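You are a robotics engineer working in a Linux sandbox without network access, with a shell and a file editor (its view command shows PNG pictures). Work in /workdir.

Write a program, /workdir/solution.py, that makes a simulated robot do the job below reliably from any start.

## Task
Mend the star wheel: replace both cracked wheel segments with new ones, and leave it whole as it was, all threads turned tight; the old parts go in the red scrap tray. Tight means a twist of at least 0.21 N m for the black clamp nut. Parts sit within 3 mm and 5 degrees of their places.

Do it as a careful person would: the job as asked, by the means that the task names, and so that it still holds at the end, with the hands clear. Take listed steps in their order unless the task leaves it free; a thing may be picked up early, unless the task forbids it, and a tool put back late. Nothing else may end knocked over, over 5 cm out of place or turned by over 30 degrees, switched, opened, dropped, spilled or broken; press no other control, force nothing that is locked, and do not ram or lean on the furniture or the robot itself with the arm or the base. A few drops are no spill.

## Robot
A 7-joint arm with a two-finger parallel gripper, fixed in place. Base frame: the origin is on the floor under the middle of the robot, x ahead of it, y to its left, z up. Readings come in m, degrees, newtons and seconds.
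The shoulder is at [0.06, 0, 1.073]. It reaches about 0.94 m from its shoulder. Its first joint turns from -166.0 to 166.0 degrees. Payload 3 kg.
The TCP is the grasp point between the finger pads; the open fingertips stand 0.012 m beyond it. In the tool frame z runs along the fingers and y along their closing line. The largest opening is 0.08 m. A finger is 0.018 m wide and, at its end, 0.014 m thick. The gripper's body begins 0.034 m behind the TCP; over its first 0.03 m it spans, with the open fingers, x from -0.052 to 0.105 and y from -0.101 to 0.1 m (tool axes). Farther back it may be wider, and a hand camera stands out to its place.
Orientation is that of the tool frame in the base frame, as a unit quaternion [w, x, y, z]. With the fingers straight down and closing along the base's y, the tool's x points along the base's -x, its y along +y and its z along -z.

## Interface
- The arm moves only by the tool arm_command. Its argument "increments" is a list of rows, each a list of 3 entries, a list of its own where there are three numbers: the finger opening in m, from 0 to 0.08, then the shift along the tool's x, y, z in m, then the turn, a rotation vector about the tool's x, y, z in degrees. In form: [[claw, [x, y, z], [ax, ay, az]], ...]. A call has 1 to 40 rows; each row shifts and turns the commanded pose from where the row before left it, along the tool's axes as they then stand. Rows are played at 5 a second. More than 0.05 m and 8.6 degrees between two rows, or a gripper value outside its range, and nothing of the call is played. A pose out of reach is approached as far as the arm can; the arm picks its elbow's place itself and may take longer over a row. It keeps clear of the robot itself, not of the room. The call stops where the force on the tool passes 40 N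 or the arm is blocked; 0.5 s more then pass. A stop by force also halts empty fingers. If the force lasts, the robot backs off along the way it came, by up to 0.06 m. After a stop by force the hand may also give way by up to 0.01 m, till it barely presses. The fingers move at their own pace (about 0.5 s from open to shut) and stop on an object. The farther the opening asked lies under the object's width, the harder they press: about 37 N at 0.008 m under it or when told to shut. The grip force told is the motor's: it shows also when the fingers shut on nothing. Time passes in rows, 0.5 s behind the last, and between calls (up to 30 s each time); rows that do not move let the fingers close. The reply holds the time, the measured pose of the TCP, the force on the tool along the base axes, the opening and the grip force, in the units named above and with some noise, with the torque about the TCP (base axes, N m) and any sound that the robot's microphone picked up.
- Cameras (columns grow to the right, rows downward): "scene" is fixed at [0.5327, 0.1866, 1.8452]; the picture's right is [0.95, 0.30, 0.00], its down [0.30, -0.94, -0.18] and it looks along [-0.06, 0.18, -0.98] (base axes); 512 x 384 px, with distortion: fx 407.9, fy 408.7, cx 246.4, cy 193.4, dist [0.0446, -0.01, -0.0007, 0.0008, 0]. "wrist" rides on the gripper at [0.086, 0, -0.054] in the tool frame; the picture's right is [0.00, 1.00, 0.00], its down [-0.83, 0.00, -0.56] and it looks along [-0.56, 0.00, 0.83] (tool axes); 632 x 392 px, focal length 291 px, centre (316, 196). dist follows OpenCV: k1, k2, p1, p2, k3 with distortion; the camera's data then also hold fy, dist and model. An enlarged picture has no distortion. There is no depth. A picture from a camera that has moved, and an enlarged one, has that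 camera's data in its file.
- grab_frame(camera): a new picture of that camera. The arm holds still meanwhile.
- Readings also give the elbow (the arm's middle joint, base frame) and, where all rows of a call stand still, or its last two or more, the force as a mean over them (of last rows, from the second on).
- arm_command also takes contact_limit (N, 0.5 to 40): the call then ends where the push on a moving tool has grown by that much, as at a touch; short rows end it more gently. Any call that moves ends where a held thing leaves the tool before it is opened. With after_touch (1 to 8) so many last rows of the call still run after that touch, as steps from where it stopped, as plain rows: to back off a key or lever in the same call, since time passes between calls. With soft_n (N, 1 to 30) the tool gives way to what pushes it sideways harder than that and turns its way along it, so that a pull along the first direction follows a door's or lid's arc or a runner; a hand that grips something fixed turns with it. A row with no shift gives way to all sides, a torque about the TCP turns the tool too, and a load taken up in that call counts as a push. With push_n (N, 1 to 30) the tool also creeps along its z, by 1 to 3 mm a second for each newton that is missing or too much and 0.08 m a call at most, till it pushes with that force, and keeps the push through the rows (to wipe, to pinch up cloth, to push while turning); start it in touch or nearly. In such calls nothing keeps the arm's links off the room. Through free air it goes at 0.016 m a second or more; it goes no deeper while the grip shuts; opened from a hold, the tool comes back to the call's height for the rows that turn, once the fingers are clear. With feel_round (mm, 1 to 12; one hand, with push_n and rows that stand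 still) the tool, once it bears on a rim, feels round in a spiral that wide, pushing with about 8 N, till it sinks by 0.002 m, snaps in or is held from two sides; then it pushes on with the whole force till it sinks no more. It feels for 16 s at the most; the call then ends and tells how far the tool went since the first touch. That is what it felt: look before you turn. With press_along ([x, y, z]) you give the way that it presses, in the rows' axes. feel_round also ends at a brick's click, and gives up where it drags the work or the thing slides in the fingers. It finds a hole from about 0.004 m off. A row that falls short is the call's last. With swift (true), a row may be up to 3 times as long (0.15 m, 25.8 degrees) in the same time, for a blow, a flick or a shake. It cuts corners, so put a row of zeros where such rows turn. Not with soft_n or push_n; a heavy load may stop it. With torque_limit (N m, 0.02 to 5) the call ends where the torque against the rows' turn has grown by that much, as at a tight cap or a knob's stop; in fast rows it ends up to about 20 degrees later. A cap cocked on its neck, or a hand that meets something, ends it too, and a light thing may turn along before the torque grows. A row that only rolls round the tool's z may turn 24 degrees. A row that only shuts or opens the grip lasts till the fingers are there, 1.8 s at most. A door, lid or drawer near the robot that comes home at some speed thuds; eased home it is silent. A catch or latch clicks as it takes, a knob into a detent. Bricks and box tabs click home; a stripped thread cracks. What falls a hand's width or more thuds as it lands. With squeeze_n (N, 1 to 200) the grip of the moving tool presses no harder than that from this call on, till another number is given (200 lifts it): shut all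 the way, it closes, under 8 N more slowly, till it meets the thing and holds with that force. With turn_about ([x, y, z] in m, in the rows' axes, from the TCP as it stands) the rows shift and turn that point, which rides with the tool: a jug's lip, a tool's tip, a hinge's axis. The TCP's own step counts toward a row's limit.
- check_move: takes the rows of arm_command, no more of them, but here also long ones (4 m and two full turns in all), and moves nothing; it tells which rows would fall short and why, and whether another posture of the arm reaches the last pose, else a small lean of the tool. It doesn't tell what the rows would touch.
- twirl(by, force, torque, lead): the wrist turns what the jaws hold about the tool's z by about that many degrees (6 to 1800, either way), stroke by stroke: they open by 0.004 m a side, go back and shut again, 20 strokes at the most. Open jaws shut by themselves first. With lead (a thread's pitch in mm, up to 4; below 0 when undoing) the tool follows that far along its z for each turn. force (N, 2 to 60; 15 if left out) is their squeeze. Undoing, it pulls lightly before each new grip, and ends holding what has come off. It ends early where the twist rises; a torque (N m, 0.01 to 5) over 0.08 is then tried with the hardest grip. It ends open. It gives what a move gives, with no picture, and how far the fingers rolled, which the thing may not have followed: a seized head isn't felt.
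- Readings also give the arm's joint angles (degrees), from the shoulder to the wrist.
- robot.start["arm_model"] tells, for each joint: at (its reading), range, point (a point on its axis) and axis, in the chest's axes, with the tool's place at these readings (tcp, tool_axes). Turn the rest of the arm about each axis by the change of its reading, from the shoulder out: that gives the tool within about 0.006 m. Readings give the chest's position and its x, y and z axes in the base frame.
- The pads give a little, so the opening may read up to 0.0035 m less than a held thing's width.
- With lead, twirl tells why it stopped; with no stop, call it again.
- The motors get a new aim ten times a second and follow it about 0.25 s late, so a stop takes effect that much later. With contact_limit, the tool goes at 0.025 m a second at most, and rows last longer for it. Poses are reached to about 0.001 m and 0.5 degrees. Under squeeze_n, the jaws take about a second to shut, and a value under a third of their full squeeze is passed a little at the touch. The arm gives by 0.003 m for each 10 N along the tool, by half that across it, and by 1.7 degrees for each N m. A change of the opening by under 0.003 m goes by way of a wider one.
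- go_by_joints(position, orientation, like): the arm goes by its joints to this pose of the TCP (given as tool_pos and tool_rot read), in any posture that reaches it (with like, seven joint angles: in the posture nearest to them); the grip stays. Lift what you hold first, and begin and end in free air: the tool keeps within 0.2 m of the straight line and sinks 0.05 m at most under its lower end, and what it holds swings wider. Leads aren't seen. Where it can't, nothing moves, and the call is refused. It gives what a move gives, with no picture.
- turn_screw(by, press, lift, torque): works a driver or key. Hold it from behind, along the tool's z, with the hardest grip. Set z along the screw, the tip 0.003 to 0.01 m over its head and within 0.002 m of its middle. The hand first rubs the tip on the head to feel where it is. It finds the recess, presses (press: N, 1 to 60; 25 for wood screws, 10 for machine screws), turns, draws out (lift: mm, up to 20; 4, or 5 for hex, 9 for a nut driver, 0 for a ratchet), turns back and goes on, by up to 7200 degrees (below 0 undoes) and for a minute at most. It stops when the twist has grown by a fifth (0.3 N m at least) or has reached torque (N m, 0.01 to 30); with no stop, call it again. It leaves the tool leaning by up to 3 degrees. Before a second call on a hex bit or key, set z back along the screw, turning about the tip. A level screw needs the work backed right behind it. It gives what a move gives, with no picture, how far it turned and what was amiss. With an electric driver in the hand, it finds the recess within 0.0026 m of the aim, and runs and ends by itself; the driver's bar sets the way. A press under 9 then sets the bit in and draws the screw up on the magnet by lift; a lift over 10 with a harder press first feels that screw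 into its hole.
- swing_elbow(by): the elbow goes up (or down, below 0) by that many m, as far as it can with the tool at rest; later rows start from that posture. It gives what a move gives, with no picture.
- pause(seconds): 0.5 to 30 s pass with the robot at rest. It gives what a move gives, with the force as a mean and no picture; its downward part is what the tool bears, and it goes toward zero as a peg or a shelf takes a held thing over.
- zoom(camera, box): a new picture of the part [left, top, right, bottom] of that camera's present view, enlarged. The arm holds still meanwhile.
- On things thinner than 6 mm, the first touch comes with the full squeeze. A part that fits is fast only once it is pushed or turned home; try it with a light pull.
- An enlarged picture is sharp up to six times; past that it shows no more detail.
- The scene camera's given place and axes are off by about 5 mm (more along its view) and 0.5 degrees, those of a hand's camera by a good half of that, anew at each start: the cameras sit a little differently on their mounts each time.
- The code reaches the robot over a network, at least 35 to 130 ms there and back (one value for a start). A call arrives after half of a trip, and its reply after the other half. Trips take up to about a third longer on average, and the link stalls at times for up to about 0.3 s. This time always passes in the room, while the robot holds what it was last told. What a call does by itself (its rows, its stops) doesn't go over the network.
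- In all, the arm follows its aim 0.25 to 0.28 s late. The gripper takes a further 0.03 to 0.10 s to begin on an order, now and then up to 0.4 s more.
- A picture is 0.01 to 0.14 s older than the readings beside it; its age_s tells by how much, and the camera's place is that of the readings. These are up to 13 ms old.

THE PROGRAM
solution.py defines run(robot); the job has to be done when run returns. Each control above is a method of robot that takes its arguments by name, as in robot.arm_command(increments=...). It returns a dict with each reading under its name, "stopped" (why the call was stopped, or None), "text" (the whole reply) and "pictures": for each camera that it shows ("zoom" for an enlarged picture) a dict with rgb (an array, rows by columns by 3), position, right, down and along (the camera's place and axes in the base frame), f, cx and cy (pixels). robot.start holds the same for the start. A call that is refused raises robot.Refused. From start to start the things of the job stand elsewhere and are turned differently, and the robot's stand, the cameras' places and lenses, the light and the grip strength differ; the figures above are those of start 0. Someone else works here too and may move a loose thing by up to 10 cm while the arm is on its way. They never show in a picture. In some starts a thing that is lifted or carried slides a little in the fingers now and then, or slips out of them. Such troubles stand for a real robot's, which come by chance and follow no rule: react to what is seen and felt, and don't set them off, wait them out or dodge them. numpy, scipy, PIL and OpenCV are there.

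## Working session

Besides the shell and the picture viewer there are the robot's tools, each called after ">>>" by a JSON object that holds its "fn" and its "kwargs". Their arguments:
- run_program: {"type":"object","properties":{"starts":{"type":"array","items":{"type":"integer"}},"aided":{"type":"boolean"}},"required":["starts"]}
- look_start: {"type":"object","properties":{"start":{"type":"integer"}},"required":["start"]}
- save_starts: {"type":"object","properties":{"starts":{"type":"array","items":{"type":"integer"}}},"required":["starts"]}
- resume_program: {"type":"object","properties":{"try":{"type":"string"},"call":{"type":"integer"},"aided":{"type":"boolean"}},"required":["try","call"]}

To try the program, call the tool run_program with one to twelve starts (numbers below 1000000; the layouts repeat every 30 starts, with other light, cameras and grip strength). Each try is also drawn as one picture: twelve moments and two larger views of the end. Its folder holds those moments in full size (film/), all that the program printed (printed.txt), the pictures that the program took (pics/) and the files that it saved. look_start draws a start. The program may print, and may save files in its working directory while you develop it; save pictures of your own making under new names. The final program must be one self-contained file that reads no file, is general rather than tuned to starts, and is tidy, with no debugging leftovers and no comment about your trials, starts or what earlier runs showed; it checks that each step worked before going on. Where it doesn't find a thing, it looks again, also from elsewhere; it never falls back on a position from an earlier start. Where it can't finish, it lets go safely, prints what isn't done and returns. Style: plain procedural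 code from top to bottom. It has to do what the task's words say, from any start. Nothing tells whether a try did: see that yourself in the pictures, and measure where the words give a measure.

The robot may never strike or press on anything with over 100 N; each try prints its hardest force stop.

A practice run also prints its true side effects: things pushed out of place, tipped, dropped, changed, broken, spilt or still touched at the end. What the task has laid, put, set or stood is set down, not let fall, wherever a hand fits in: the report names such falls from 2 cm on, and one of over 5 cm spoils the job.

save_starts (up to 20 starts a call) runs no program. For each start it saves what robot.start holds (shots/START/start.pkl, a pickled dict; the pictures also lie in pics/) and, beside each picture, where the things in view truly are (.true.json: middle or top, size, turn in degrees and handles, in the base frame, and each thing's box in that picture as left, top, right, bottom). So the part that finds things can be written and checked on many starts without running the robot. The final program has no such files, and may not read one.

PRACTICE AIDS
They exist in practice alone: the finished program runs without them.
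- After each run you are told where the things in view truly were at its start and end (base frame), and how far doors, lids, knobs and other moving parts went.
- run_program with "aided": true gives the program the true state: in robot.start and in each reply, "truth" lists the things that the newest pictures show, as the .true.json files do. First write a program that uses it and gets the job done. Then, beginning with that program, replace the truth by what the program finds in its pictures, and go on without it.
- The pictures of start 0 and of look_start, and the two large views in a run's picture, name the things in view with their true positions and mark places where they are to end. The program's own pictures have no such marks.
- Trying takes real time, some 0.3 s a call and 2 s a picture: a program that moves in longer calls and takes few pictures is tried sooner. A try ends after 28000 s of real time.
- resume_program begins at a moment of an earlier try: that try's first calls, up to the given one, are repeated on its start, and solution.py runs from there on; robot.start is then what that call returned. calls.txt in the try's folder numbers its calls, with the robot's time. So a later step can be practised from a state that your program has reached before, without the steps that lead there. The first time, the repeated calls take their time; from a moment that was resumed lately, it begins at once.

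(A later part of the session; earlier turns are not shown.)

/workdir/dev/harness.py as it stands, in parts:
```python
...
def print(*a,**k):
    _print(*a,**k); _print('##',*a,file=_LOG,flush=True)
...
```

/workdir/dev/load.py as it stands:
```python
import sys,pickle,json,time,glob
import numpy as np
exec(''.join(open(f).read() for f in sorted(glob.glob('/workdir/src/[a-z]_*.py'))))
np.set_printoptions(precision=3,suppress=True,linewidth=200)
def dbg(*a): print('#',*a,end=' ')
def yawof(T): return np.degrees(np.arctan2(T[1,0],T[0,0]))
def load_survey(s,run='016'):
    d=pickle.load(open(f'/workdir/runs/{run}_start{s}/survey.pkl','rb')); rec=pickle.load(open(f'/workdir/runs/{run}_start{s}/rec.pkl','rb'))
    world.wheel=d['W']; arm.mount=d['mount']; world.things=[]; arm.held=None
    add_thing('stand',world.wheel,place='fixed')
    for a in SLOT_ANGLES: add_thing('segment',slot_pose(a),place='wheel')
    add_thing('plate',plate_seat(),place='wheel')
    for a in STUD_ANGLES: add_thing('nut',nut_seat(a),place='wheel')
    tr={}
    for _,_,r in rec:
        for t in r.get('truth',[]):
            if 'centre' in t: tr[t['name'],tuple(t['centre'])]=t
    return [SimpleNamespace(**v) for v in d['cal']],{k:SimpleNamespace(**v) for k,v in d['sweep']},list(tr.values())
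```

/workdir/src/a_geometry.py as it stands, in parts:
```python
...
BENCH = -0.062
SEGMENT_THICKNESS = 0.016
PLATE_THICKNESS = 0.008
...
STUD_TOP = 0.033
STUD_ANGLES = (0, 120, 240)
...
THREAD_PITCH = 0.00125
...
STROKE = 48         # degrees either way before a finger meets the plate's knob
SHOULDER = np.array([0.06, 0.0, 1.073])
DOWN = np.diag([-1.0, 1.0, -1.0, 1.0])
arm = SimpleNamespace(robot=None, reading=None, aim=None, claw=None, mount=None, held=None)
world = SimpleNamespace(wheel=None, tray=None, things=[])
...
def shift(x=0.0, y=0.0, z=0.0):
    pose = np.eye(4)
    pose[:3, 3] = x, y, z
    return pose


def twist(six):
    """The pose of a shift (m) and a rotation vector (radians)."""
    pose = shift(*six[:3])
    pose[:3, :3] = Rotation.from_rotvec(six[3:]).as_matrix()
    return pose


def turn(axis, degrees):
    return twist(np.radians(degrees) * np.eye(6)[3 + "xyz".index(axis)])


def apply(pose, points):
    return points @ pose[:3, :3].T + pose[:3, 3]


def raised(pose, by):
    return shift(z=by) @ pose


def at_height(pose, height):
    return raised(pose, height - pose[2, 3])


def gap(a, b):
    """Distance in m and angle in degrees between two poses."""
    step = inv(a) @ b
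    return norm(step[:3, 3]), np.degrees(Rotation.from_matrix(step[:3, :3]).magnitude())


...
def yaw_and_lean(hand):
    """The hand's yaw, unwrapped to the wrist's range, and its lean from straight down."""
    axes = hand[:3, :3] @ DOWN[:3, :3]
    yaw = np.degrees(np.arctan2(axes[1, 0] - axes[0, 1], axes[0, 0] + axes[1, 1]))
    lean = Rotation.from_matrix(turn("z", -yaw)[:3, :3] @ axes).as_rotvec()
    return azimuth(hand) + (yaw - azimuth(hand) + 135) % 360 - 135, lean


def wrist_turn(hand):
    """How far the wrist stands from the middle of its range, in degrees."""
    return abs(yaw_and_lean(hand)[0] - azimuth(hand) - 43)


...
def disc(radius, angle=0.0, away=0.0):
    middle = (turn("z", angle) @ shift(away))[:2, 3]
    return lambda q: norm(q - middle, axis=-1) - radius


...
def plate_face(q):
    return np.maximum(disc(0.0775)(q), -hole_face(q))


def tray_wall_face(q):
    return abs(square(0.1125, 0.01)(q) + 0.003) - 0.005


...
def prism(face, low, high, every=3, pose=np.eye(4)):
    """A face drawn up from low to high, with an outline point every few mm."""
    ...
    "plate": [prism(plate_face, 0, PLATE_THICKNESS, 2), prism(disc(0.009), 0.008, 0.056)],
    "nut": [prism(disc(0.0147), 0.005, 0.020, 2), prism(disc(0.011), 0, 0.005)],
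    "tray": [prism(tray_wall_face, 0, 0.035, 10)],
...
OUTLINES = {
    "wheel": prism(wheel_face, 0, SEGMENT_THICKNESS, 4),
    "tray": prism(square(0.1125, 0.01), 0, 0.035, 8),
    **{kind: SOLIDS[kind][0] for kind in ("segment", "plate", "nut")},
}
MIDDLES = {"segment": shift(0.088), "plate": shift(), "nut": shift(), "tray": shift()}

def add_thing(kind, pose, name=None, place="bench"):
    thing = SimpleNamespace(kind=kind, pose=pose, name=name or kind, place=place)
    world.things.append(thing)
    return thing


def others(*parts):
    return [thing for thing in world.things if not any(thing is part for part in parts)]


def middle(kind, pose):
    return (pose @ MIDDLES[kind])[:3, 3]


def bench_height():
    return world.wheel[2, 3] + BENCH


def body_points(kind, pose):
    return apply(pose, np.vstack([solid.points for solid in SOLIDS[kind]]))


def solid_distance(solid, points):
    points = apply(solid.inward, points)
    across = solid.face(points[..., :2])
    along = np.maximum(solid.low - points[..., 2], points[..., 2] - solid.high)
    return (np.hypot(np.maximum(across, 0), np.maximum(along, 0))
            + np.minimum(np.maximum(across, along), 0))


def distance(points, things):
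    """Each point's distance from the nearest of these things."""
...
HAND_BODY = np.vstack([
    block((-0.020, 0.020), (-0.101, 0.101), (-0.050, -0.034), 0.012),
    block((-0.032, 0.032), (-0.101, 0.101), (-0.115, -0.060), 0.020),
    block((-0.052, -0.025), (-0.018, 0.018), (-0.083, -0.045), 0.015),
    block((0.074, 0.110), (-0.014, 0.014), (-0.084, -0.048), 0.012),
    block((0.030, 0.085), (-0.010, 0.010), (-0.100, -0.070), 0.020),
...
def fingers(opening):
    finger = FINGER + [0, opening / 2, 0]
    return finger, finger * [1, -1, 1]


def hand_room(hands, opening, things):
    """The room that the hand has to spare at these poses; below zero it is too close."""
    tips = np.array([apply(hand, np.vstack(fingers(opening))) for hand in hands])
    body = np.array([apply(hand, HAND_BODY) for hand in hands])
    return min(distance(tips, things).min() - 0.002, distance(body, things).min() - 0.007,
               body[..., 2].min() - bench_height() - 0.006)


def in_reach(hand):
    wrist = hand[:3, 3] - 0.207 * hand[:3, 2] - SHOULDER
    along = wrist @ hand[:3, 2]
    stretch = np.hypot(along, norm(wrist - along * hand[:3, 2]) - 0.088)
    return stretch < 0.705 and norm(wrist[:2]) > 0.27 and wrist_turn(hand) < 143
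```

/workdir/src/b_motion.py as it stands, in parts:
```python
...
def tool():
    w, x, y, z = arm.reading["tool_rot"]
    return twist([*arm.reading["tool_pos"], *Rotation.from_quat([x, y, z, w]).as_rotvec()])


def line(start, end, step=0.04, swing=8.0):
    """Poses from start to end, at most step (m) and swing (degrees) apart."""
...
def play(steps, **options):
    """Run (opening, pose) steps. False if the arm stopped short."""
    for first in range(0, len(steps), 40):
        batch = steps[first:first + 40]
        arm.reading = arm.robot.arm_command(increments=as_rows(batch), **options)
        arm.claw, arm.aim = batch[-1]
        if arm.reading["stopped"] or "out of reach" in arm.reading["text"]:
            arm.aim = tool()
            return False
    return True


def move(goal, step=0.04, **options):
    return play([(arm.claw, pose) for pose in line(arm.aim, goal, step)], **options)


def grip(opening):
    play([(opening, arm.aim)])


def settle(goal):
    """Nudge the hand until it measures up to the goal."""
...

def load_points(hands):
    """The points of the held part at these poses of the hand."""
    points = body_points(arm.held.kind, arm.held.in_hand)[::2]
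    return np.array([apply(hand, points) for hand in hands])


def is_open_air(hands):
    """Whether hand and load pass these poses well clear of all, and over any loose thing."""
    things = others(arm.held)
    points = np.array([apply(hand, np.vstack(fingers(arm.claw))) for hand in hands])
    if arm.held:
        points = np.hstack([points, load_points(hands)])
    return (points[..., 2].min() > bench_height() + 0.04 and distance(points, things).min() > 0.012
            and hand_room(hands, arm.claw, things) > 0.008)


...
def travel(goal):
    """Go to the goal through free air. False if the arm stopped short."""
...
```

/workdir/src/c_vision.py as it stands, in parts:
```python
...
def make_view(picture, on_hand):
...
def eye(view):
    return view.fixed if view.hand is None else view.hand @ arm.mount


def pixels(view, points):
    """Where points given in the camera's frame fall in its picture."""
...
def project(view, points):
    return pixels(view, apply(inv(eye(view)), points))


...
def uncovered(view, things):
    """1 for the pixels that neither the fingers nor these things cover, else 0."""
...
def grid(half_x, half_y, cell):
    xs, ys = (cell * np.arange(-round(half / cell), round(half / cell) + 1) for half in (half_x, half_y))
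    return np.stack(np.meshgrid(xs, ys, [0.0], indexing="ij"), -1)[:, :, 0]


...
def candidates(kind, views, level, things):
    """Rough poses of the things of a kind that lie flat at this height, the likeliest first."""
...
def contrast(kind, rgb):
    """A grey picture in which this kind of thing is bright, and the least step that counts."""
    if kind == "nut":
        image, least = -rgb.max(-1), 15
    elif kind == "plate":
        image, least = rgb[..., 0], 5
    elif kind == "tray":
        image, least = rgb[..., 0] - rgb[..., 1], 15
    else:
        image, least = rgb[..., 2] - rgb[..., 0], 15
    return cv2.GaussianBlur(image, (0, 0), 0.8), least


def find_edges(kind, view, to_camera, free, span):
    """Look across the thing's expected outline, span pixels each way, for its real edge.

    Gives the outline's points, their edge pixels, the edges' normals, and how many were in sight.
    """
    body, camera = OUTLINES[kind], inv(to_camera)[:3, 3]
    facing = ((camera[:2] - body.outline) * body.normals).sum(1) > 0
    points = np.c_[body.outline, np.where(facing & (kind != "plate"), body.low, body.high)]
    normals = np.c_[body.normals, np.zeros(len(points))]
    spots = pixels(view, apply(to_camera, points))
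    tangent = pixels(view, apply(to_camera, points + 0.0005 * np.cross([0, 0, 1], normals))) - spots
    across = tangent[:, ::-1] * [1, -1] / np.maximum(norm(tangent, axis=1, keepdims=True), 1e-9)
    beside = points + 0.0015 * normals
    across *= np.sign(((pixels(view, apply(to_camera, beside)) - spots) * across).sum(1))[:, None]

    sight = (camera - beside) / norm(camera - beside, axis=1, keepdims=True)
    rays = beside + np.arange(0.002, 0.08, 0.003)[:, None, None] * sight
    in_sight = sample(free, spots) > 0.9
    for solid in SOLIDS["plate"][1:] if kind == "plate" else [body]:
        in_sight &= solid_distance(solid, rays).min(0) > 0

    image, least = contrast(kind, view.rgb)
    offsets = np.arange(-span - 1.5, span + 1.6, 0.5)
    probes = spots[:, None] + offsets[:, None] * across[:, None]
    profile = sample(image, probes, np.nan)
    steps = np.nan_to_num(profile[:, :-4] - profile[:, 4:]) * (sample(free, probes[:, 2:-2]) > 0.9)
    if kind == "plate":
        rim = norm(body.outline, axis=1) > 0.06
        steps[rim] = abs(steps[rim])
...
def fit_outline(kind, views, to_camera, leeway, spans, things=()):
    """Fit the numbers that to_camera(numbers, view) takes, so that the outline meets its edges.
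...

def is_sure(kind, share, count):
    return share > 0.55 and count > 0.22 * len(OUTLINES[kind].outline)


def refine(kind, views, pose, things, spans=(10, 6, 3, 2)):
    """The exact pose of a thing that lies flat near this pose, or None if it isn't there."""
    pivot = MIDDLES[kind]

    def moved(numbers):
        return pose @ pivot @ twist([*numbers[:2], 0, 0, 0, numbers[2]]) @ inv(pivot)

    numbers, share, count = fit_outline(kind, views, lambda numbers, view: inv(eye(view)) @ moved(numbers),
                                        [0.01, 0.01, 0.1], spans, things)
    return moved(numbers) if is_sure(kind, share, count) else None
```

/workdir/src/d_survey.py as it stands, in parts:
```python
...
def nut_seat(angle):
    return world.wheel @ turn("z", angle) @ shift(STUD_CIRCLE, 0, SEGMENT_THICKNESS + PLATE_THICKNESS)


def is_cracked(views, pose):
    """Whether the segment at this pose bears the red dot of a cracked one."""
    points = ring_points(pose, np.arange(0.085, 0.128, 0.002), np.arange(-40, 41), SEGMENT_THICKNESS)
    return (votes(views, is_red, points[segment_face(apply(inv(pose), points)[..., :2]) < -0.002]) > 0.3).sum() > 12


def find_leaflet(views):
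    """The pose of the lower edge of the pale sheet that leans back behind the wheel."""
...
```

```bash
cd /workdir; python3 - <<'EOF'
import re
def sub(f,a,b):
    s=open(f).read(); assert s.count(a)==1,(f,a,s.count(a)); open(f,'w').write(s.replace(a,b))
sub('src/a_geometry.py','''def tray_wall_face(q):''','''def nut_face(q):
    return np.maximum(disc(0.0147)(q), -disc(0.0042)(q))


def tray_wall_face(q):''')
sub('src/a_geometry.py','''"nut": [prism(disc(0.0147), 0.005, 0.020, 2)''','''"nut": [prism(nut_face, 0.005, 0.020, 2)''')
sub('src/a_geometry.py','''def hand_room(hands, opening, things):
    """The room that the hand has to spare at these poses; below zero it is too close."""
    tips = np.array([apply(hand, np.vstack(fingers(opening))) for hand in hands])
    body = np.array([apply(hand, HAND_BODY) for hand in hands])
    return min(distance(tips, things).min() - 0.002, distance(body, things).min() - 0.007,
''','''def hand_room(hands, opening, things, gripped=()):
    """The room that the hand has to spare at these poses; below zero it is too close."""
    tips = np.array([apply(hand, np.vstack(fingers(opening))) for hand in hands])
    body = np.array([apply(hand, HAND_BODY) for hand in hands])
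    return min(distance(tips, things).min() - 0.002, distance(body, [*things, *gripped]).min() - 0.006,
''')
sub('src/a_geometry.py','''def add_thing(kind, pose, name=None, place="bench"):
    thing = SimpleNamespace(kind=kind, pose=pose, name=name or kind, place=place)
''','''def make_thing(kind, pose, place="bench", name=None):
    return SimpleNamespace(kind=kind, pose=pose, place=place, name=name or kind, in_hand=None, grasp=None)


def add_thing(kind, pose, place="bench", name=None):
    thing = make_thing(kind, pose, place, name)
''')
sub('src/b_motion.py','''        arm.claw, arm.aim = batch[-1]
''','''        arm.claw, arm.aim = batch[-1]
        if arm.held:
            arm.held.pose = tool() @ arm.held.in_hand
''')
sub('src/b_motion.py','''def load_points(hands):
    """The points of the held part at these poses of the hand."""
    points = body_points(arm.held.kind, arm.held.in_hand)[::2]
''','''def load_points(kind, in_hand, hands):
    """The points of a held part at these poses of the hand."""
    points = body_points(kind, in_hand)[::2]
''')
sub('src/b_motion.py','load_points(hands)])','load_points(arm.held.kind, arm.held.in_hand, hands)])')
sub('src/c_vision.py','''        image, least = -rgb.max(-1), 15
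''','''        image, least = -np.log(rgb.max(-1) + 15), 0.1
''')
sub('src/c_vision.py','''    facing = ((camera[:2] - body.outline) * body.normals).sum(1) > 0
    points = np.c_[body.outline, np.where(facing & (kind != "plate"), body.low, body.high)]
''','''    facing = ((camera[:2] - body.outline) * body.normals).sum(1) > 0
    bore = norm(body.outline, axis=1) < 0.008
    points = np.c_[body.outline, np.where(facing & ~bore & (kind != "plate"), body.low, body.high)]
''')
sub('src/c_vision.py','''        in_sight &= solid_distance(solid, rays).min(0) > 0
''','''        in_sight &= bore | (solid_distance(solid, rays).min(0) > 0)
''')
sub('src/c_vision.py','''    if kind == "plate":
        rim = norm(body.outline, axis=1) > 0.06
        steps[rim] = abs(steps[rim])
''','''    either_way = norm(body.outline, axis=1) > 0.06 if kind == "plate" else bore
    steps[either_way] = abs(steps[either_way])
''')
s=open('src/c_vision.py').read()
s=s[:s.index('def is_sure')]+'''def is_sure(kind, share, count):
    return share > 0.55 and count > 0.2 * len(OUTLINES[kind].outline)


def refine(kind, views, pose, things):
    """The exact pose of a thing that lies flat near this pose, and its support: 0 if not there."""
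    pivot = MIDDLES[kind]

    def moved(numbers):
        return pose @ pivot @ twist([*numbers[:2], 0, 0, 0, numbers[2]]) @ inv(pivot)

    numbers, share, count = fit_outline(kind, views, lambda numbers, view: inv(eye(view)) @ moved(numbers),
                                        [0.01, 0.01, 0.1], (10, 6, 3, 2), things)
    dbg("refine", kind, round(share, 2), count, numbers)
    return moved(numbers), share * count * is_sure(kind, share, count)


def detect(kind, views, things):
    """The poses of the things of a kind on the bench, other than these things."""
    fits = [refine(kind, views, pose, things) for pose in candidates(kind, views, bench_height(), things)]
    poses = []
    for pose, support in sorted(fits, key=lambda fit: -fit[1]):
        apart = 0.025 if kind == "nut" else 0.055
        if support and all(norm(middle(kind, pose) - middle(kind, other)) > apart for other in poses):
            poses.append(pose)
    return poses


def check_in_hand(part):
    """Look how the held part sits between the fingers now. False if that can't be made out."""
    view = look()
    alike = [thing for thing in others(part) if thing.kind == part.kind]
    leeway = [0.004, 0.0005, 0.004] + ([0.002, 0.03, 0.002] if part.kind == "nut" else [0.02, 0.1, 0.05])
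    for spans in ((6, 3, 2), (24, 16, 10, 6, 3, 2)):
        numbers, share, count = fit_outline(
            part.kind, [view], lambda numbers, _: inv(arm.mount) @ twist(numbers) @ part.in_hand,
            leeway, spans, alike)
        dbg("in hand", part.kind, round(share, 2), count, numbers[:3] * 1000, np.degrees(numbers[3:]))
        if is_sure(part.kind, share, count):
            part.in_hand = twist(numbers) @ part.in_hand
            return True
    return False


'''
open('src/c_vision.py','w').write(s)
EOF
cat >> src/d_survey.py <<'EOF'
# Places over the bench to look from: away from the robot, to the left, and the camera's heading.
VIEWPOINTS = [(-0.13, 0.3, 0), (-0.13, 0, 0), (-0.13, -0.3, 0), (0.08, 0, 90), (0.1, 0.25, -90),
              (0, 0.3, 90), (0.08, 0, -90), (0.05, 0.3, 180), (0.05, 0, 180), (0, -0.3, -90),
              (0.05, -0.3, 180), (-0.13, 0.5, 0), (-0.1, -0.2, 90), (-0.1, 0.2, -90)]


def viewpoints():
    hands = [world.wheel @ shift(x, y, BENCH + 0.33) @ turn("z", yaw) @ DOWN for x, y, yaw in VIEWPOINTS]
    return [hand for hand in hands if in_reach(hand)]


def look_from(hand):
    if not travel(hand):
        raise RuntimeError("the arm was stopped on its way")
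    return look()


def survey_bench():
    """Find the leaflet, the tray and the two new segments."""
    views, leaflet, spares = [], None, []
    for hand in viewpoints():
        views.append(look_from(hand))
        if len(views) < 3:
            continue
        if leaflet is None:
            leaflet = find_leaflet(views)
            if leaflet is not None:
                add_thing("leaflet", leaflet)
        if world.tray is None:
            for pose in detect("tray", views, world.things)[:1]:
                world.tray = add_thing("tray", pose)
        spares = [pose for pose in detect("segment", views, world.things) if not is_cracked(views, pose)]
        if leaflet is not None and world.tray and len(spares) >= 2:
            break
    if not world.tray or len(spares) < 2:
        raise RuntimeError("the tray and two new segments were not all found")
    return [add_thing("segment", pose, name="new segment") for pose in spares[:2]]


def find_again(thing):
    """Search the bench for a thing that is not where it was, starting near that place."""
    print(f"Looking for the {thing.name}.")
    last = middle(thing.kind, thing.pose)
    views = []
    for hand in sorted(viewpoints(), key=lambda hand: norm((hand @ shift(-0.05))[:2, 3] - last[:2])):
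        views = views[-2:] + [look_from(hand)]
        poses = detect(thing.kind, views, others(thing))
        if poses:
            thing.pose = min(poses, key=lambda pose: norm(middle(thing.kind, pose) - last))
            thing.place = "bench"
            return
    raise RuntimeError(f"the {thing.name} was not found again")


def confirm(thing):
    """Look from here whether the thing lies where it should, and note its exact pose."""
    pose, support = refine(thing.kind, [look()], thing.pose, others(thing))
    if support:
        thing.pose = pose
    return bool(support)


EOF
cat > src/e_handling.py <<'EOF'
# ---------------------------------------------------------------- picking up and setting down

HOVER = 0.075


def list_grasps(holds, spins, plain_spins):
    """Hand poses in a part's frame, upright ones first; only plain ones are fit for assembly."""
    grasps = []
    for tilt in (0, 10, -10, 20, -20, 30, -30, 40, -40):
        height = 0.003 + 0.012 * np.cos(np.radians(tilt)) + 0.009 * abs(np.sin(np.radians(tilt)))
        for pose, width, slack, plain in holds:
            for spin in spins:
                grasps.append(SimpleNamespace(
                    pose=pose @ turn("z", spin) @ shift(z=height) @ DOWN @ turn("y", tilt), width=width,
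                    opening=width + slack + 0.0001 * abs(tilt), plain=plain and not tilt and spin in plain_spins))
    return grasps


ACROSS = shift(0.082) @ turn("z", 90)
GRASPS = {
    "segment": list_grasps(
        [(turn("z", angle) @ ACROSS, 0.050, 0.008, True) for angle in (0, 30, -30)]
        + [(turn("z", angle) @ shift(0.120), 0.0315, 0.010, False) for angle in (15, -15)]
        + [(turn("z", side * 45) @ shift(0.120, -side * 0.008), 0.0155, 0.012, False) for side in (1, -1)],
        (0, 180), (0, 180)),
    "plate": list_grasps([(shift(z=0.030), 0.018, 0.020, True)], range(0, 360, 30), STUD_ANGLES),
    "nut": list_grasps([(shift(z=0.003), 0.029, 0.014, True)], range(0, 360, 30), range(360)),
}


def backed(hand, by):
    return hand @ shift(z=-by)


def can_reach(part, pose, grasp):
    """Whether the open hand can come down to this grasp with the part at this pose."""
    hand = pose @ grasp.pose
    hands = [backed(hand, by) for by in (0, 0.02, 0.045, HOVER)] + [raised(backed(hand, HOVER), 0.05)]
    return (all(map(in_reach, hands))
            and hand_room(hands, grasp.opening, others(part), [make_thing(part.kind, pose)]) > 0)


def way_out(part, grasp):
    """The least sideways shift after which the part can be lifted straight up, or None."""
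    things = others(part)
    hand = raised(part.pose @ grasp.pose, 0.004)

    def load_room(hands):
        return distance(load_points(part.kind, inv(grasp.pose), hands), things).min()

    def is_clear(hands, room):
        return all(map(in_reach, hands)) and load_room(hands) > room and hand_room(hands, grasp.width, things) > 0

    room = min(0.003, load_room([hand]) - 0.001)
    if part.place == "wheel" or is_clear([raised(hand, by) for by in np.arange(0, 0.13, 0.015)], room):
        return shift()
    headings = range(0, 360, 15)
    for length in np.arange(0.01, 0.16, 0.01):
        steps = {heading: shift(*(turn("z", heading) @ shift(length))[:3, 3]) for heading in headings}
        headings = [heading for heading in headings if is_clear([steps[heading] @ hand], room)]
        for heading in headings:
            if is_clear([raised(steps[heading] @ hand, by) for by in np.arange(0.05, 0.13, 0.015)], 0.007):
                return steps[heading]
    return None


def choose_grasp(part, wanted, shunned):
    """A wanted grasp if one is free, else any that gets the part out, with its way out."""
    ranked = sorted(wanted, key=lambda grasp: wrist_turn(part.pose @ grasp.pose))
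    for grasp in ranked + GRASPS[part.kind]:
        if not any(grasp is bad for bad in shunned) and can_reach(part, part.pose, grasp):
            aside = way_out(part, grasp)
            if aside is not None:
                return grasp, aside
    raise RuntimeError(f"the hand can't get at the {part.name}")


def is_holding():
    return arm.held is not None and abs(arm.reading["width"] - arm.held.grasp.width) < 0.006


def take_hold(part, grasp):
    part.grasp, part.in_hand, arm.held = grasp, inv(grasp.pose), part


def let_go(part, place):
    part.pose, part.place, arm.held = tool() @ part.in_hand, place, None
    grip(part.grasp.opening)
    move(backed(arm.aim, 0.025), step=0.008)
    move(backed(arm.aim, HOVER - 0.025))


def pick_up(part, wanted):
    """Take the part in hand, by a wanted grasp where there is room for one."""
    shunned = []
    for _ in range(10):
        grasp, aside = choose_grasp(part, wanted, shunned)
        dbg("grasp", part.name, [g is grasp for g in GRASPS[part.kind]].index(True), aside[:2, 3], part.pose[:3, 3])
        grip(grasp.opening)
        planned = part.pose
        if not travel(backed(planned @ grasp.pose, HOVER)):
            continue
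        if part.place != "wheel" and not confirm(part):
            find_again(part)
            continue
        if gap(planned @ grasp.pose, part.pose @ grasp.pose)[0] > 0.004:
            continue
        hand = part.pose @ grasp.pose
        move(backed(hand, 0.03))
        settle(backed(hand, 0.03))
        if move(hand, step=0.005, contact_limit=5):
            grip(0.0)
            take_hold(part, grasp)
            if is_holding():
                if move(raised(hand, 0.004), step=0.002, contact_limit=15) and norm(aside[:3, 3]):
                    move(aside @ arm.aim, step=0.005, contact_limit=8)
                return move(raised(arm.aim, 0.035), step=0.005, contact_limit=15) and is_holding()
            arm.held = None
            grip(grasp.opening)
        elif part.place != "wheel":
            shunned.append(grasp)
        move(backed(hand, HOVER), step=0.02)
    raise RuntimeError(f"the {part.name} could not be gripped")


def carry_over(part, pose, height):
    """Carry the held part to this height over a pose and look how it sits in the hand."""
    if not travel(raised(pose @ inv(part.in_hand), height)) or not is_holding():
        return False
    return check_in_hand(part)


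def set_down(part, pose, place):
    """Lower the held part until it rests at this pose, and let go."""
    hand = pose @ inv(part.in_hand)
    steps = line(arm.aim, raised(hand, 0.04)) + line(raised(hand, 0.04), raised(hand, 0.008), 0.005)
    steps += line(raised(hand, 0.008), raised(hand, -0.008), 0.002)
    touched = not play([(0.0, step) for step in steps], contact_limit=4)
    if touched and is_holding() and tool()[2, 3] - hand[2, 3] < 0.008:
        let_go(part, place)
        return True
    move(raised(hand, 0.07), step=0.02)
    return False


def parking_poses(part):
    """Free places on the bench beside the wheel, roomy and near ones first."""
    size = {"nut": 0.015, "plate": 0.078, "segment": 0.06}[part.kind]
    cells = grid(0.18, 0.5, 0.015).reshape(-1, 3) + [0.015, 0, BENCH]
    cells = cells[cells[:, 0] - size > -0.18]
    points = apply(world.wheel, cells)
    room = np.minimum(distance(points + [0, 0, 0.01], others(part)), norm(cells[:, :2], axis=1) - 0.14) - size
    merit = np.minimum(room, 0.07) - 0.1 * norm(cells[:, :2], axis=1) - 0.2 * np.maximum(size - 0.12 - cells[:, 0], 0)
    if part.kind == "nut":
        merit -= 0.04 * (cells[:, 1] > 0)
    for index in np.argsort(-merit):
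        if room[index] > 0.02 and 0.33 < norm(points[index, :2] - SHOULDER[:2]) < 0.76:
            poses = [world.wheel @ shift(*cells[index]) @ turn("z", yaw) @ inv(MIDDLES[part.kind])
                     for yaw in range(0, 360, 30)]
            yield from sorted(poses, key=lambda pose: wrist_turn(pose @ part.grasp.pose))


def park(part, wanted=None):
    """Set the held part on the bench, where one of the wanted grasps can take it up again."""
    wanted = wanted or [grasp for grasp in GRASPS[part.kind] if grasp.plain]
    refused = []
    for pose in parking_poses(part):
        spot = middle(part.kind, pose)
        if (any(norm(spot - bad) < 0.06 for bad in refused) or not can_reach(part, pose, part.grasp)
                or distance(body_points(part.kind, pose), others(part)).min() < 0.02
                or not any(can_reach(part, pose, grasp) for grasp in wanted)):
            continue
        carry_over(part, pose, 0.07)
        if not is_holding():
            return False
        if set_down(part, pose, "bench"):
            if not confirm(part):
                find_again(part)
            return True
        refused.append(spot)
        if len(refused) > 3 or not is_holding():
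            return False
    raise RuntimeError(f"there is no free place for the {part.name}")


def recover(part):
    """Go and find a part that has left the fingers."""
    print(f"The {part.name} slipped out.")
    arm.held = None
    part.pose = shift(*middle(part.kind, part.pose)[:2], bench_height()) @ inv(MIDDLES[part.kind])
    move(raised(arm.aim, 0.06), step=0.02)
    grip(0.08)
    find_again(part)


def bring(part, deliver, wanted=None):
    """Pick a part up and deliver it. Take a new grip or find it again as often as needed."""
    wanted = wanted or [grasp for grasp in GRASPS[part.kind] if grasp.plain]
    for _ in range(8):
        in_hand = is_holding() or pick_up(part, wanted)
        if in_hand and any(part.grasp is grasp for grasp in wanted) and deliver(part):
            return
        if is_holding():
            park(part, wanted)
        if arm.held and not is_holding():
            recover(part)
    raise RuntimeError(f"the {part.name} could not be brought to its place")


EOF
cat > src/f_job.py <<'EOF'
# ---------------------------------------------------------------- the nuts

NUT_GRASP = GRASPS["nut"][0]
NUT_OPENING = 0.04
RISE_PER_STROKE = THREAD_PITCH * 2 * STROKE / 360


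def nut_hand(angle):
    """The hand on a seated nut, midway in a stroke, with the knob beside the fingers."""
    return min((nut_seat(angle) @ turn("z", spin) @ NUT_GRASP.pose for spin in (0, 180)), key=wrist_turn)


def new_grip(hand):
    """Steps that open the fingers, swing them round the nut to this pose and shut them."""
    near = arm.aim @ turn("z", 0)
    swing = yaw_and_lean(near)[0] - yaw_and_lean(hand)[0]
    near = hand @ turn("z", -swing)
    return [(NUT_OPENING, pose) for pose in [near] + line(near, hand, swing=24) + [hand]] + [(0.0, hand)]


def unscrew(nut, angle):
    """Undo a nut stroke by stroke until a light pull lifts it off its stud."""
    hand = nut_hand(angle)
    start = hand @ turn("z", STROKE)
    grip(NUT_OPENING)
    if not (travel(raised(start, 0.06)) and move(raised(start, 0.025)) and settle(raised(start, 0.025))
            and move(start, step=0.005, contact_limit=6)):
        raise RuntimeError("the fingers did not get round a nut")
    for _ in range(45):
        start = hand @ turn("z", STROKE)
        slack = [(arm.claw, at_height(arm.aim, hand[2, 3]))]
        hand = raised(hand, RISE_PER_STROKE)
        pull = line(start, raised(hand @ turn("z", -STROKE), 0.004), swing=24)
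        if not play(slack + new_grip(start) + [(0.0, pose) for pose in pull]):
            break
        if abs(arm.reading["width"] - NUT_GRASP.width) > 0.006:
            break
        if tool()[2, 3] - hand[2, 3] > 0.0025 and arm.reading["contact_force"][2] > -3:
            take_hold(nut, NUT_GRASP)
            if move(raised(arm.aim, 0.045), step=0.005, contact_limit=8) or not is_holding():
                return
            arm.held = None
            move(hand @ turn("z", -STROKE))
    raise RuntimeError("a nut did not come off")


def start_thread(nut, angle):
    """Set the held nut on its stud and turn it until the thread withstands a light pull."""
    hand = nut_hand(angle) @ turn("z", -STROKE)
    over = raised(hand @ inv(NUT_GRASP.pose), STUD_TOP - SEGMENT_THICKNESS - PLATE_THICKNESS)
    if not carry_over(nut, over, 0.05) or gap(nut.in_hand, inv(nut.grasp.pose))[0] > 0.01:
        return False
    offset = nut.in_hand[:3, 3] - inv(NUT_GRASP.pose)[:3, 3]
    return True


EOF
cat > dev/t3.py <<'EOF'
exec(open('/workdir/dev/load.py').read())
def dbg(*a): print('#',*a)
cal,sw,tr=load_survey(9)
def V(run,tag):
    out=[]
    for t,v in pickle.load(open(f'/workdir/runs/{run}/views.pkl','rb')):
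        if t==tag:
            arm.reading=v; k=list(v['pictures'])[0]; out.append(make_view(v['pictures'][k],True))
    return out
for kind,g,runs in (('nut',0,(('012_start9','nut_held'),('013_start9','nut_held'),('013_start9','nut_over'),('014_start9','nut_over'))),('plate',0,(('012_start9','plate_held'),)),('segment',0,(('013_start9','new_held'),('013_start9','over_slot'),('012_start9','seg_held')))):
  for run,tag in runs:
    for v in V(run,tag):
        if v.focal[0]>400: continue
        look=lambda: v
        for g in ((0,1) if kind=='segment' else (0,)):
            p=make_thing(kind,None); p.in_hand=inv(GRASPS[kind][g].pose); print(run,tag,g,end=' '); keep=world.things; world.things=[]
            check_in_hand(p); world.things=keep
for kind,tag in (('nut','nut_parked'),('plate','plate_parked')):
    for v in V('012_start9',tag):
        def dbg(*a): print(a[2:4],end='')
        print(tag,v.hand[2,3],[(p[:2,3].round(4),round(yawof(p),1)) for p in detect(kind,[v],world.things)])
EOF
python3 dev/t3.py
```

```text
012_start9 nut_held 0 # in hand nut 0.68 27 [-3.834  0.063  3.455] [-0.011 -2.246 -0.   ]
012_start9 nut_held 0 # in hand nut 0.95 38 [-4.413  0.076  4.058] [ 0.003  0.366 -0.   ]
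012_start9 nut_held 0 # in hand nut 0.88 35 [-2.609 -0.161  3.039] [ 0.006  1.089 -0.   ]
012_start9 nut_held 0 # in hand nut 0.8 33 [-3.51  -0.085  3.718] [ 0.006  0.37  -0.   ]
012_start9 nut_held 0 # in hand nut 0.95 38 [-2.846  0.088  3.382] [ 0.02  0.25 -0.  ]
012_start9 nut_held 0 # in hand nut 0.95 38 [-2.693 -0.031  3.236] [ 0.004  0.259 -0.   ]
013_start9 nut_held 0 # in hand nut 0.92 35 [-4.314  0.079  1.427] [-0.013  0.255  0.   ]
013_start9 nut_over 0 # in hand nut 0.95 36 [-4.326  0.022  1.443] [-0.029  0.316  0.   ]
013_start9 nut_over 0 # in hand nut 0.82 33 [-4.815 -0.054  3.436] [-0.011 -0.422  0.   ]
014_start9 nut_over 0 # in hand nut 0.84 32 [-4.599  0.043  1.83 ] [-0.025 -0.07   0.   ]
014_start9 nut_over 0 # in hand nut 0.83 34 [-4.044  0.012  1.627] [ 0.002  0.715 -0.   ]
012_start9 plate_held 0 # in hand plate 0.7 143 [ 2.86   0.07  -2.987] [ 0.044 -0.26  -0.039]
012_start9 plate_held 0 # in hand plate 0.66 133 [ 2.654  0.066 -3.022] [ 0.003 -0.073  2.348]
013_start9 new_held 0 # in hand segment 0.98 63 [-0.078 -0.894  1.039] [-0.178  0.084  0.056]
013_start9 new_held 1 # in hand segment 0.04 2 [ 0.11  -0.007 -0.673] [-0.025 -1.023  0.055]
# in hand segment 0.12 9 [ 7.153 -0.646  1.457] [-10.157  -4.742 -14.883]
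013_start9 over_slot 0 # in hand segment 0.91 58 [-0.059 -0.83   1.016] [-0.214 -0.007  0.005]
013_start9 over_slot 1 # in hand segment 0.0 0 [0. 0. 0.] [0. 0. 0.]
# in hand segment 0.09 7 [2.915 2.503 1.841] [ -0.539   1.273 -17.471]
013_start9 over_slot 0 # in hand segment 0.92 58 [-0.078 -0.797  1.051] [-0.484 -0.345 -0.019]
013_start9 over_slot 1 # in hand segment 0.0 0 [0. 0. 0.] [0. 0. 0.]
# in hand segment 0.11 8 [ 4.285 -0.057 -9.096] [ 0.375 13.674  1.881]
012_start9 seg_held 0 # in hand segment 0.0 0 [0. 0. 0.] [0. 0. 0.]
# in hand segment 0.13 11 [-10.535  -0.121   2.583] [-9.407 11.271 -8.076]
012_start9 seg_held 1 # in hand segment 0.95 59 [-0.13   0.84   0.267] [ 0.077 -0.29   0.082]
012_start9 seg_held 0 # in hand segment 0.0 0 [0. 0. 0.] [0. 0. 0.]
# in hand segment 0.09 7 [5.061 0.267 6.519] [-3.253  0.21  -3.225]
012_start9 seg_held 1 # in hand segment 0.95 59 [-0.133  0.883  0.233] [ 0.109 -0.256  0.06 ]
012_start9 seg_held 0 # in hand segment 0.03 2 [-3.168 -0.074 -0.293] [ 0.004 -0.686  0.241]
# in hand segment 0.1 9 [-12.351  -0.169   2.787] [10.799 12.051 -5.339]
012_start9 seg_held 1 # in hand segment 0.85 53 [-0.185  0.805  0.051] [ 0.059 -0.033  0.01 ]
012_start9 seg_held 0 # in hand segment 0.07 5 [-12.155  -0.183   4.714] [-0.016 -1.19   0.192]
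# in hand segment 0.12 11 [-5.242 -6.628  9.333] [-10.987   1.36    4.92 ]
012_start9 seg_held 1 # in hand segment 0.79 49 [-0.131  0.799  0.019] [0.067 0.034 0.079]
(np.float64(0.13), np.int64(7))(np.float64(0.07), np.int64(3))(np.float64(0.27), np.int64(14))(np.float64(0.12), np.int64(6))nut_parked 0.7998 []
(np.float64(0.92), np.int64(48))(np.float64(0.1), np.int64(5))(np.float64(0.31), np.int64(16))(np.float64(0.27), np.int64(14))(np.float64(0.08), np.int64(4))nut_parked 0.9295 [(array([0.542, 0.089]), np.float64(46.0))]
(np.float64(0.9), np.int64(47))(np.float64(0.1), np.int64(5))(np.float64(0.16), np.int64(7))(np.float64(0.06), np.int64(3))(np.float64(0.07), np.int64(3))nut_parked 0.7995 [(array([0.542, 0.089]), np.float64(54.4))]
(np.float64(0.9), np.int64(47))(np.float64(0.94), np.int64(49))(np.float64(0.12), np.int64(4))(np.float64(0.15), np.int64(8))(np.float64(0.1), np.int64(5))(np.float64(0.15), np.int64(8))nut_parked 0.9303 [(array([0.591, 0.04 ]), np.float64(45.2)), (array([0.542, 0.089]), np.float64(44.4))]
(np.float64(0.85), np.int64(44))(np.float64(0.1), np.int64(5))(np.float64(0.08), np.int64(3))(np.float64(0.0), np.int64(0))(np.float64(0.13), np.int64(7))nut_parked 0.7992 [(array([ 0.64 , -0.011]), np.float64(41.3))]
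(np.float64(0.94), np.int64(49))(np.float64(0.94), np.int64(49))(np.float64(1.0), np.int64(52))(np.float64(0.15), np.int64(8))(np.float64(0.12), np.int64(6))(np.float64(0.19), np.int64(10))(np.float64(0.15), np.int64(8))(np.float64(0.13), np.int64(7))nut_parked 0.9308 [(array([ 0.639, -0.011]), np.float64(45.8)), (array([0.59 , 0.039]), np.float64(45.0)), (array([0.541, 0.089]), np.float64(45.6))]
(np.float64(0.19), np.int64(34))(np.float64(0.16), np.int64(16))(np.float64(0.1), np.int64(13))(np.float64(0.13), np.int64(14))(np.float64(0.2), np.int64(24))(np.float64(0.24), np.int64(22))(np.float64(0.16), np.int64(20))(np.float64(0.17), np.int64(12))plate_parked 0.8299 []
(np.float64(0.29), np.int64(76))(np.float64(0.24), np.int64(51))(np.float64(0.13), np.int64(34))(np.float64(0.25), np.int64(39))(np.float64(0.3), np.int64(59))(np.float64(0.19), np.int64(35))(np.float64(0.29), np.int64(45))(np.float64(0.09), np.int64(23))plate_parked 0.9303 []
```

```bash
cd /workdir; cat >> dev/load.py <<'EOF'
def V(run,tag):
    out=[]
    for t,v in pickle.load(open(f'/workdir/runs/{run}/views.pkl','rb')):
        if t==tag:
            arm.reading=v; k=list(v['pictures'])[0]; out.append(make_view(v['pictures'][k],True))
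    return out
def overlay(view,kind,pose,things=(),S=3,span=6,size=(640,480),box=None):
    tc=inv(eye(view))@pose; free=uncovered(view,things)
    P,m,n,c=find_edges(kind,view,tc,free,span)
    im=(view.rgb/255)**0.7*255*(0.75+0.25*free[...,None]); im=cv2.resize(im,None,fx=S,fy=S,interpolation=cv2.INTER_CUBIC).clip(0,255).astype(np.uint8)
    q=(pixels(view,apply(tc,P))+0.5)*S
    for a,b in zip(q,(m+0.5)*S):
        cv2.circle(im,tuple(a.astype(int).tolist()),1,(255,255,0),-1); cv2.circle(im,tuple(b.astype(int).tolist()),1,(255,0,255),-1)
    if box is None:
        q=(project(view,body_points(kind,pose)))*S; lo=np.maximum(q.min(0)-30,0).astype(int); hi=(q.max(0)+30).astype(int)
    else: lo,hi=np.array(box[:2])*S,np.array(box[2:])*S
    im=im[lo[1]:hi[1],lo[0]:hi[0]]; k=min(size[0]/im.shape[1],size[1]/im.shape[0]); im=cv2.resize(im,None,fx=k,fy=k,interpolation=cv2.INTER_AREA)
    out=np.zeros((size[1],size[0],3),np.uint8); out[:im.shape[0],:im.shape[1]]=im[:size[1],:size[0]]; return out
def sheet(ims,c):
    while len(ims)%c: ims.append(ims[0]*0)
    cv2.imwrite('/workdir/dev/m.png',np.vstack([np.hstack(ims[k:k+c]) for k in range(0,len(ims),c)])[...,::-1])
EOF
cat > dev/t4.py <<'EOF'
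exec(open('/workdir/dev/load.py').read())
cal,sw,tr=load_survey(9)
ims=[]
v=V('012_start9','plate_held')[0]; ims.append(overlay(v,'plate',v.hand@inv(GRASPS['plate'][0].pose),span=10))
v=V('012_start9','plate_parked')[1]; ims.append(overlay(v,'plate',shift(0.0256,0.663,0.74)@turn('z',45)))
v=V('012_start9','nut_held')[1]; ims.append(overlay(v,'nut',v.hand@inv(GRASPS['nut'][0].pose)))
v=V('012_start9','nut_parked')[2]; ims.append(overlay(v,'nut',shift(0.591,0.039,0.74),S=6))
sheet(ims,2)
EOF
python3 dev/t4.py
```

```text
(no output)
```

View /workdir/dev/m.png

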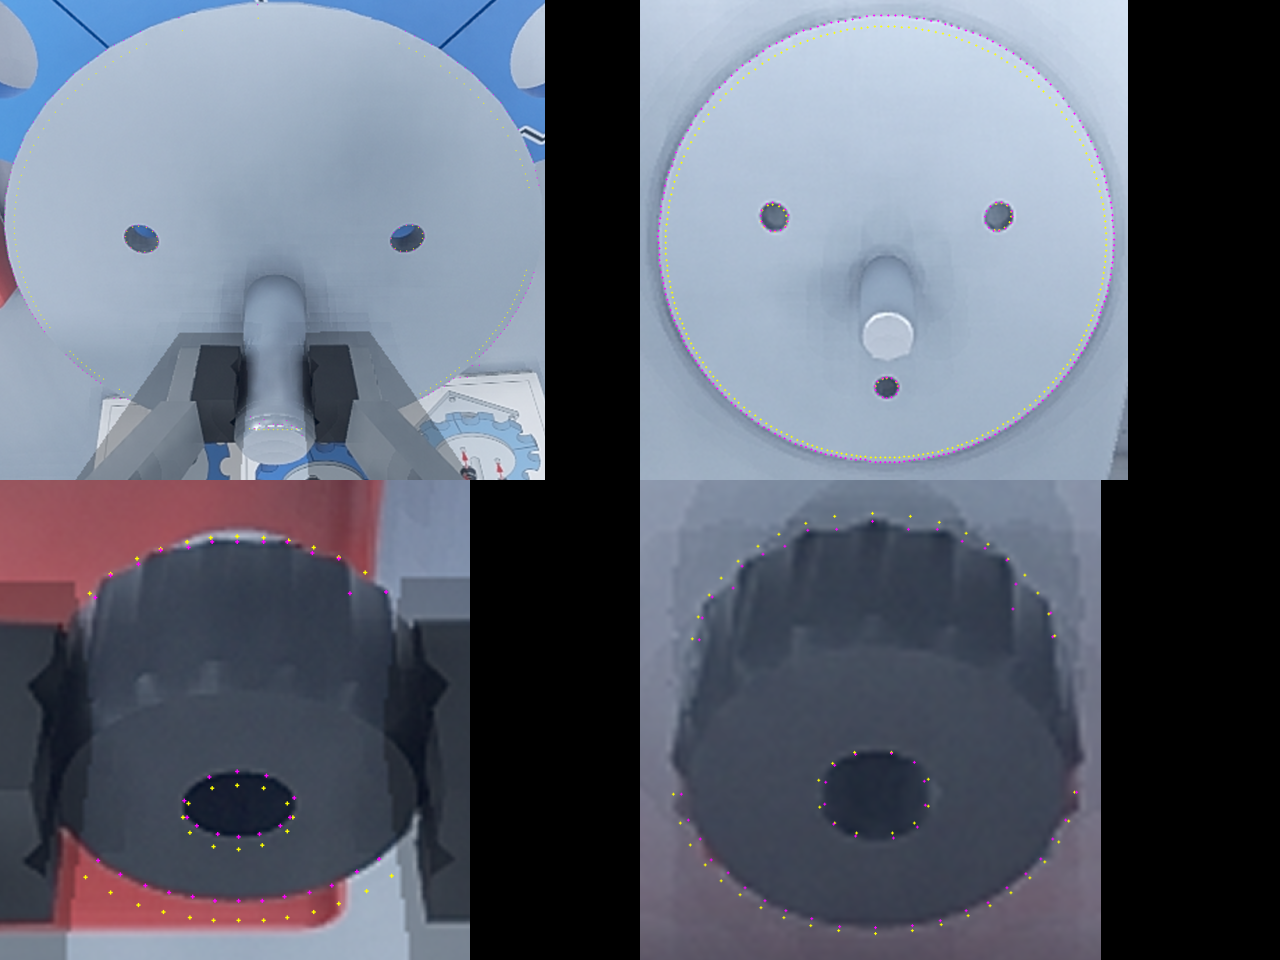

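```bash
cd /workdir; cat > dev/t5.py <<'EOF'
exec(open('/workdir/dev/load.py').read())
cal,sw,tr=load_survey(9)
def fit(kind,items,model,x0,names):
    obs=[]
    for v,T in items:
        P,m,n,_=find_edges(kind,v,inv(eye(v))@T,uncovered(v,[]),6); obs.append((P,m,n))
    def res(x):
        out=[]
        for k,((v,T),(P,m,n)) in enumerate(zip(items,obs)):
            o=x[len(x0)+3*k:len(x0)+3*k+3]
            out+=[((project(v,apply(T@shift(*o),model(P,x)))-m)*n).sum(1),o/[0.001,0.001,0.0003]*0.5]
        return np.concatenate(out)
    s=least_squares(res,np.r_[x0,np.zeros(3*len(items))],loss='cauchy',f_scale=0.5,x_scale=0.001)
    print(dict(zip(names,(s.x[:len(x0)]*1000).round(2))),s.x[len(x0):]*1000,np.median(abs(s.fun)))
def nut(P,x):
    r=norm(P[:,:2],axis=1); d=P[:,:2]/r[:,None]; bore=r<0.008; top=P[:,2]>0.015
    return np.c_[d*np.where(bore,x[0],np.where(top,x[1],x[2]))[:,None],np.where(top,x[4],x[3])]
N=[shift(0.542,0.089,0.74),shift(0.591,0.039,0.74),shift(0.640,-0.011,0.74)]
pv=V('012_start9','nut_parked')
items=[(pv[1],N[0]),(pv[2],N[0]),(pv[2],N[1]),(pv[3],N[1]),(pv[4],N[2]),(pv[4],N[1]),(pv[5],N[2]),(pv[0],N[0])]
items+=[(v,v.hand@shift(z=0.0176)@DOWN) for v in V('013_start9','nut_held')[:1]+V('014_start9','nut_over')]
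items+=[(v,nut_seat(a)) for v in cal[:1]+cal[4:] for a in (120,240)]
fit('nut',items,nut,[0.0042,0.0145,0.0147,0.005,0.02],['bore','Rtop','Rlow','zlow','ztop'])
def plate(P,x):
    r=norm(P[:,:2],axis=1); Q=P.copy(); rim=r>0.06; Q[rim,:2]*=x[0]/r[rim,None]
    for a in STUD_ANGLES:
        c=(turn('z',a)@shift(1))[:2,3]; d=P[:,:2]-c*0.044; h=norm(d,axis=1)<0.01; Q[h,:2]=c*x[2]+d[h]/norm(d[h],axis=1)[:,None]*x[1]
    Q[:,2]=x[3]; return Q
v=V('012_start9','plate_held')[0]
fit('plate',[(v,v.hand@inv(GRASPS['plate'][0].pose))]+[(v,shift(0.0256,0.663,0.74)@turn('z',46)) for v in V('012_start9','plate_parked')],plate,[0.08,0.0045,0.044,0.008],['R','hole','circle','z'])
EOF
sed -i 's/disc(0.0775)/disc(0.080)/; s/"plate": 0.078/"plate": 0.08/' src/*.py; sed -i 's/ACROSS = shift(0.082)/ACROSS = shift(0.0828)/' src/e_handling.py; python3 dev/t5.py
```

```text
{'bore': np.float64(4.14), 'Rtop': np.float64(14.05), 'Rlow': np.float64(14.68), 'zlow': np.float64(6.16), 'ztop': np.float64(20.02)} [ 0.437 -0.159  0.058  0.092  0.057 -0.014 -0.073  0.198 -0.012  0.162  0.637 -0.002 -0.037 -0.409 -0.057 -0.16   0.454 -0.152 -0.509 -0.108  0.092  0.299 -0.208 -0.334  1.098  0.026  0.17   1.204
  0.019 -0.078  0.896  0.034 -0.028  0.072  0.258  0.075  0.151 -0.087 -0.041  0.188 -0.073 -0.018 -0.068 -0.24   0.122  0.23   0.14   0.002  0.175 -0.185  0.069] 0.26882351183581693
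{'R': np.float64(79.88), 'hole': np.float64(4.77), 'circle': np.float64(43.98), 'z': np.float64(8.08)} [-0.136  0.027  0.175 -0.085  0.066 -0.299 -0.31   0.143  0.02 ] 0.13099139286444259
```

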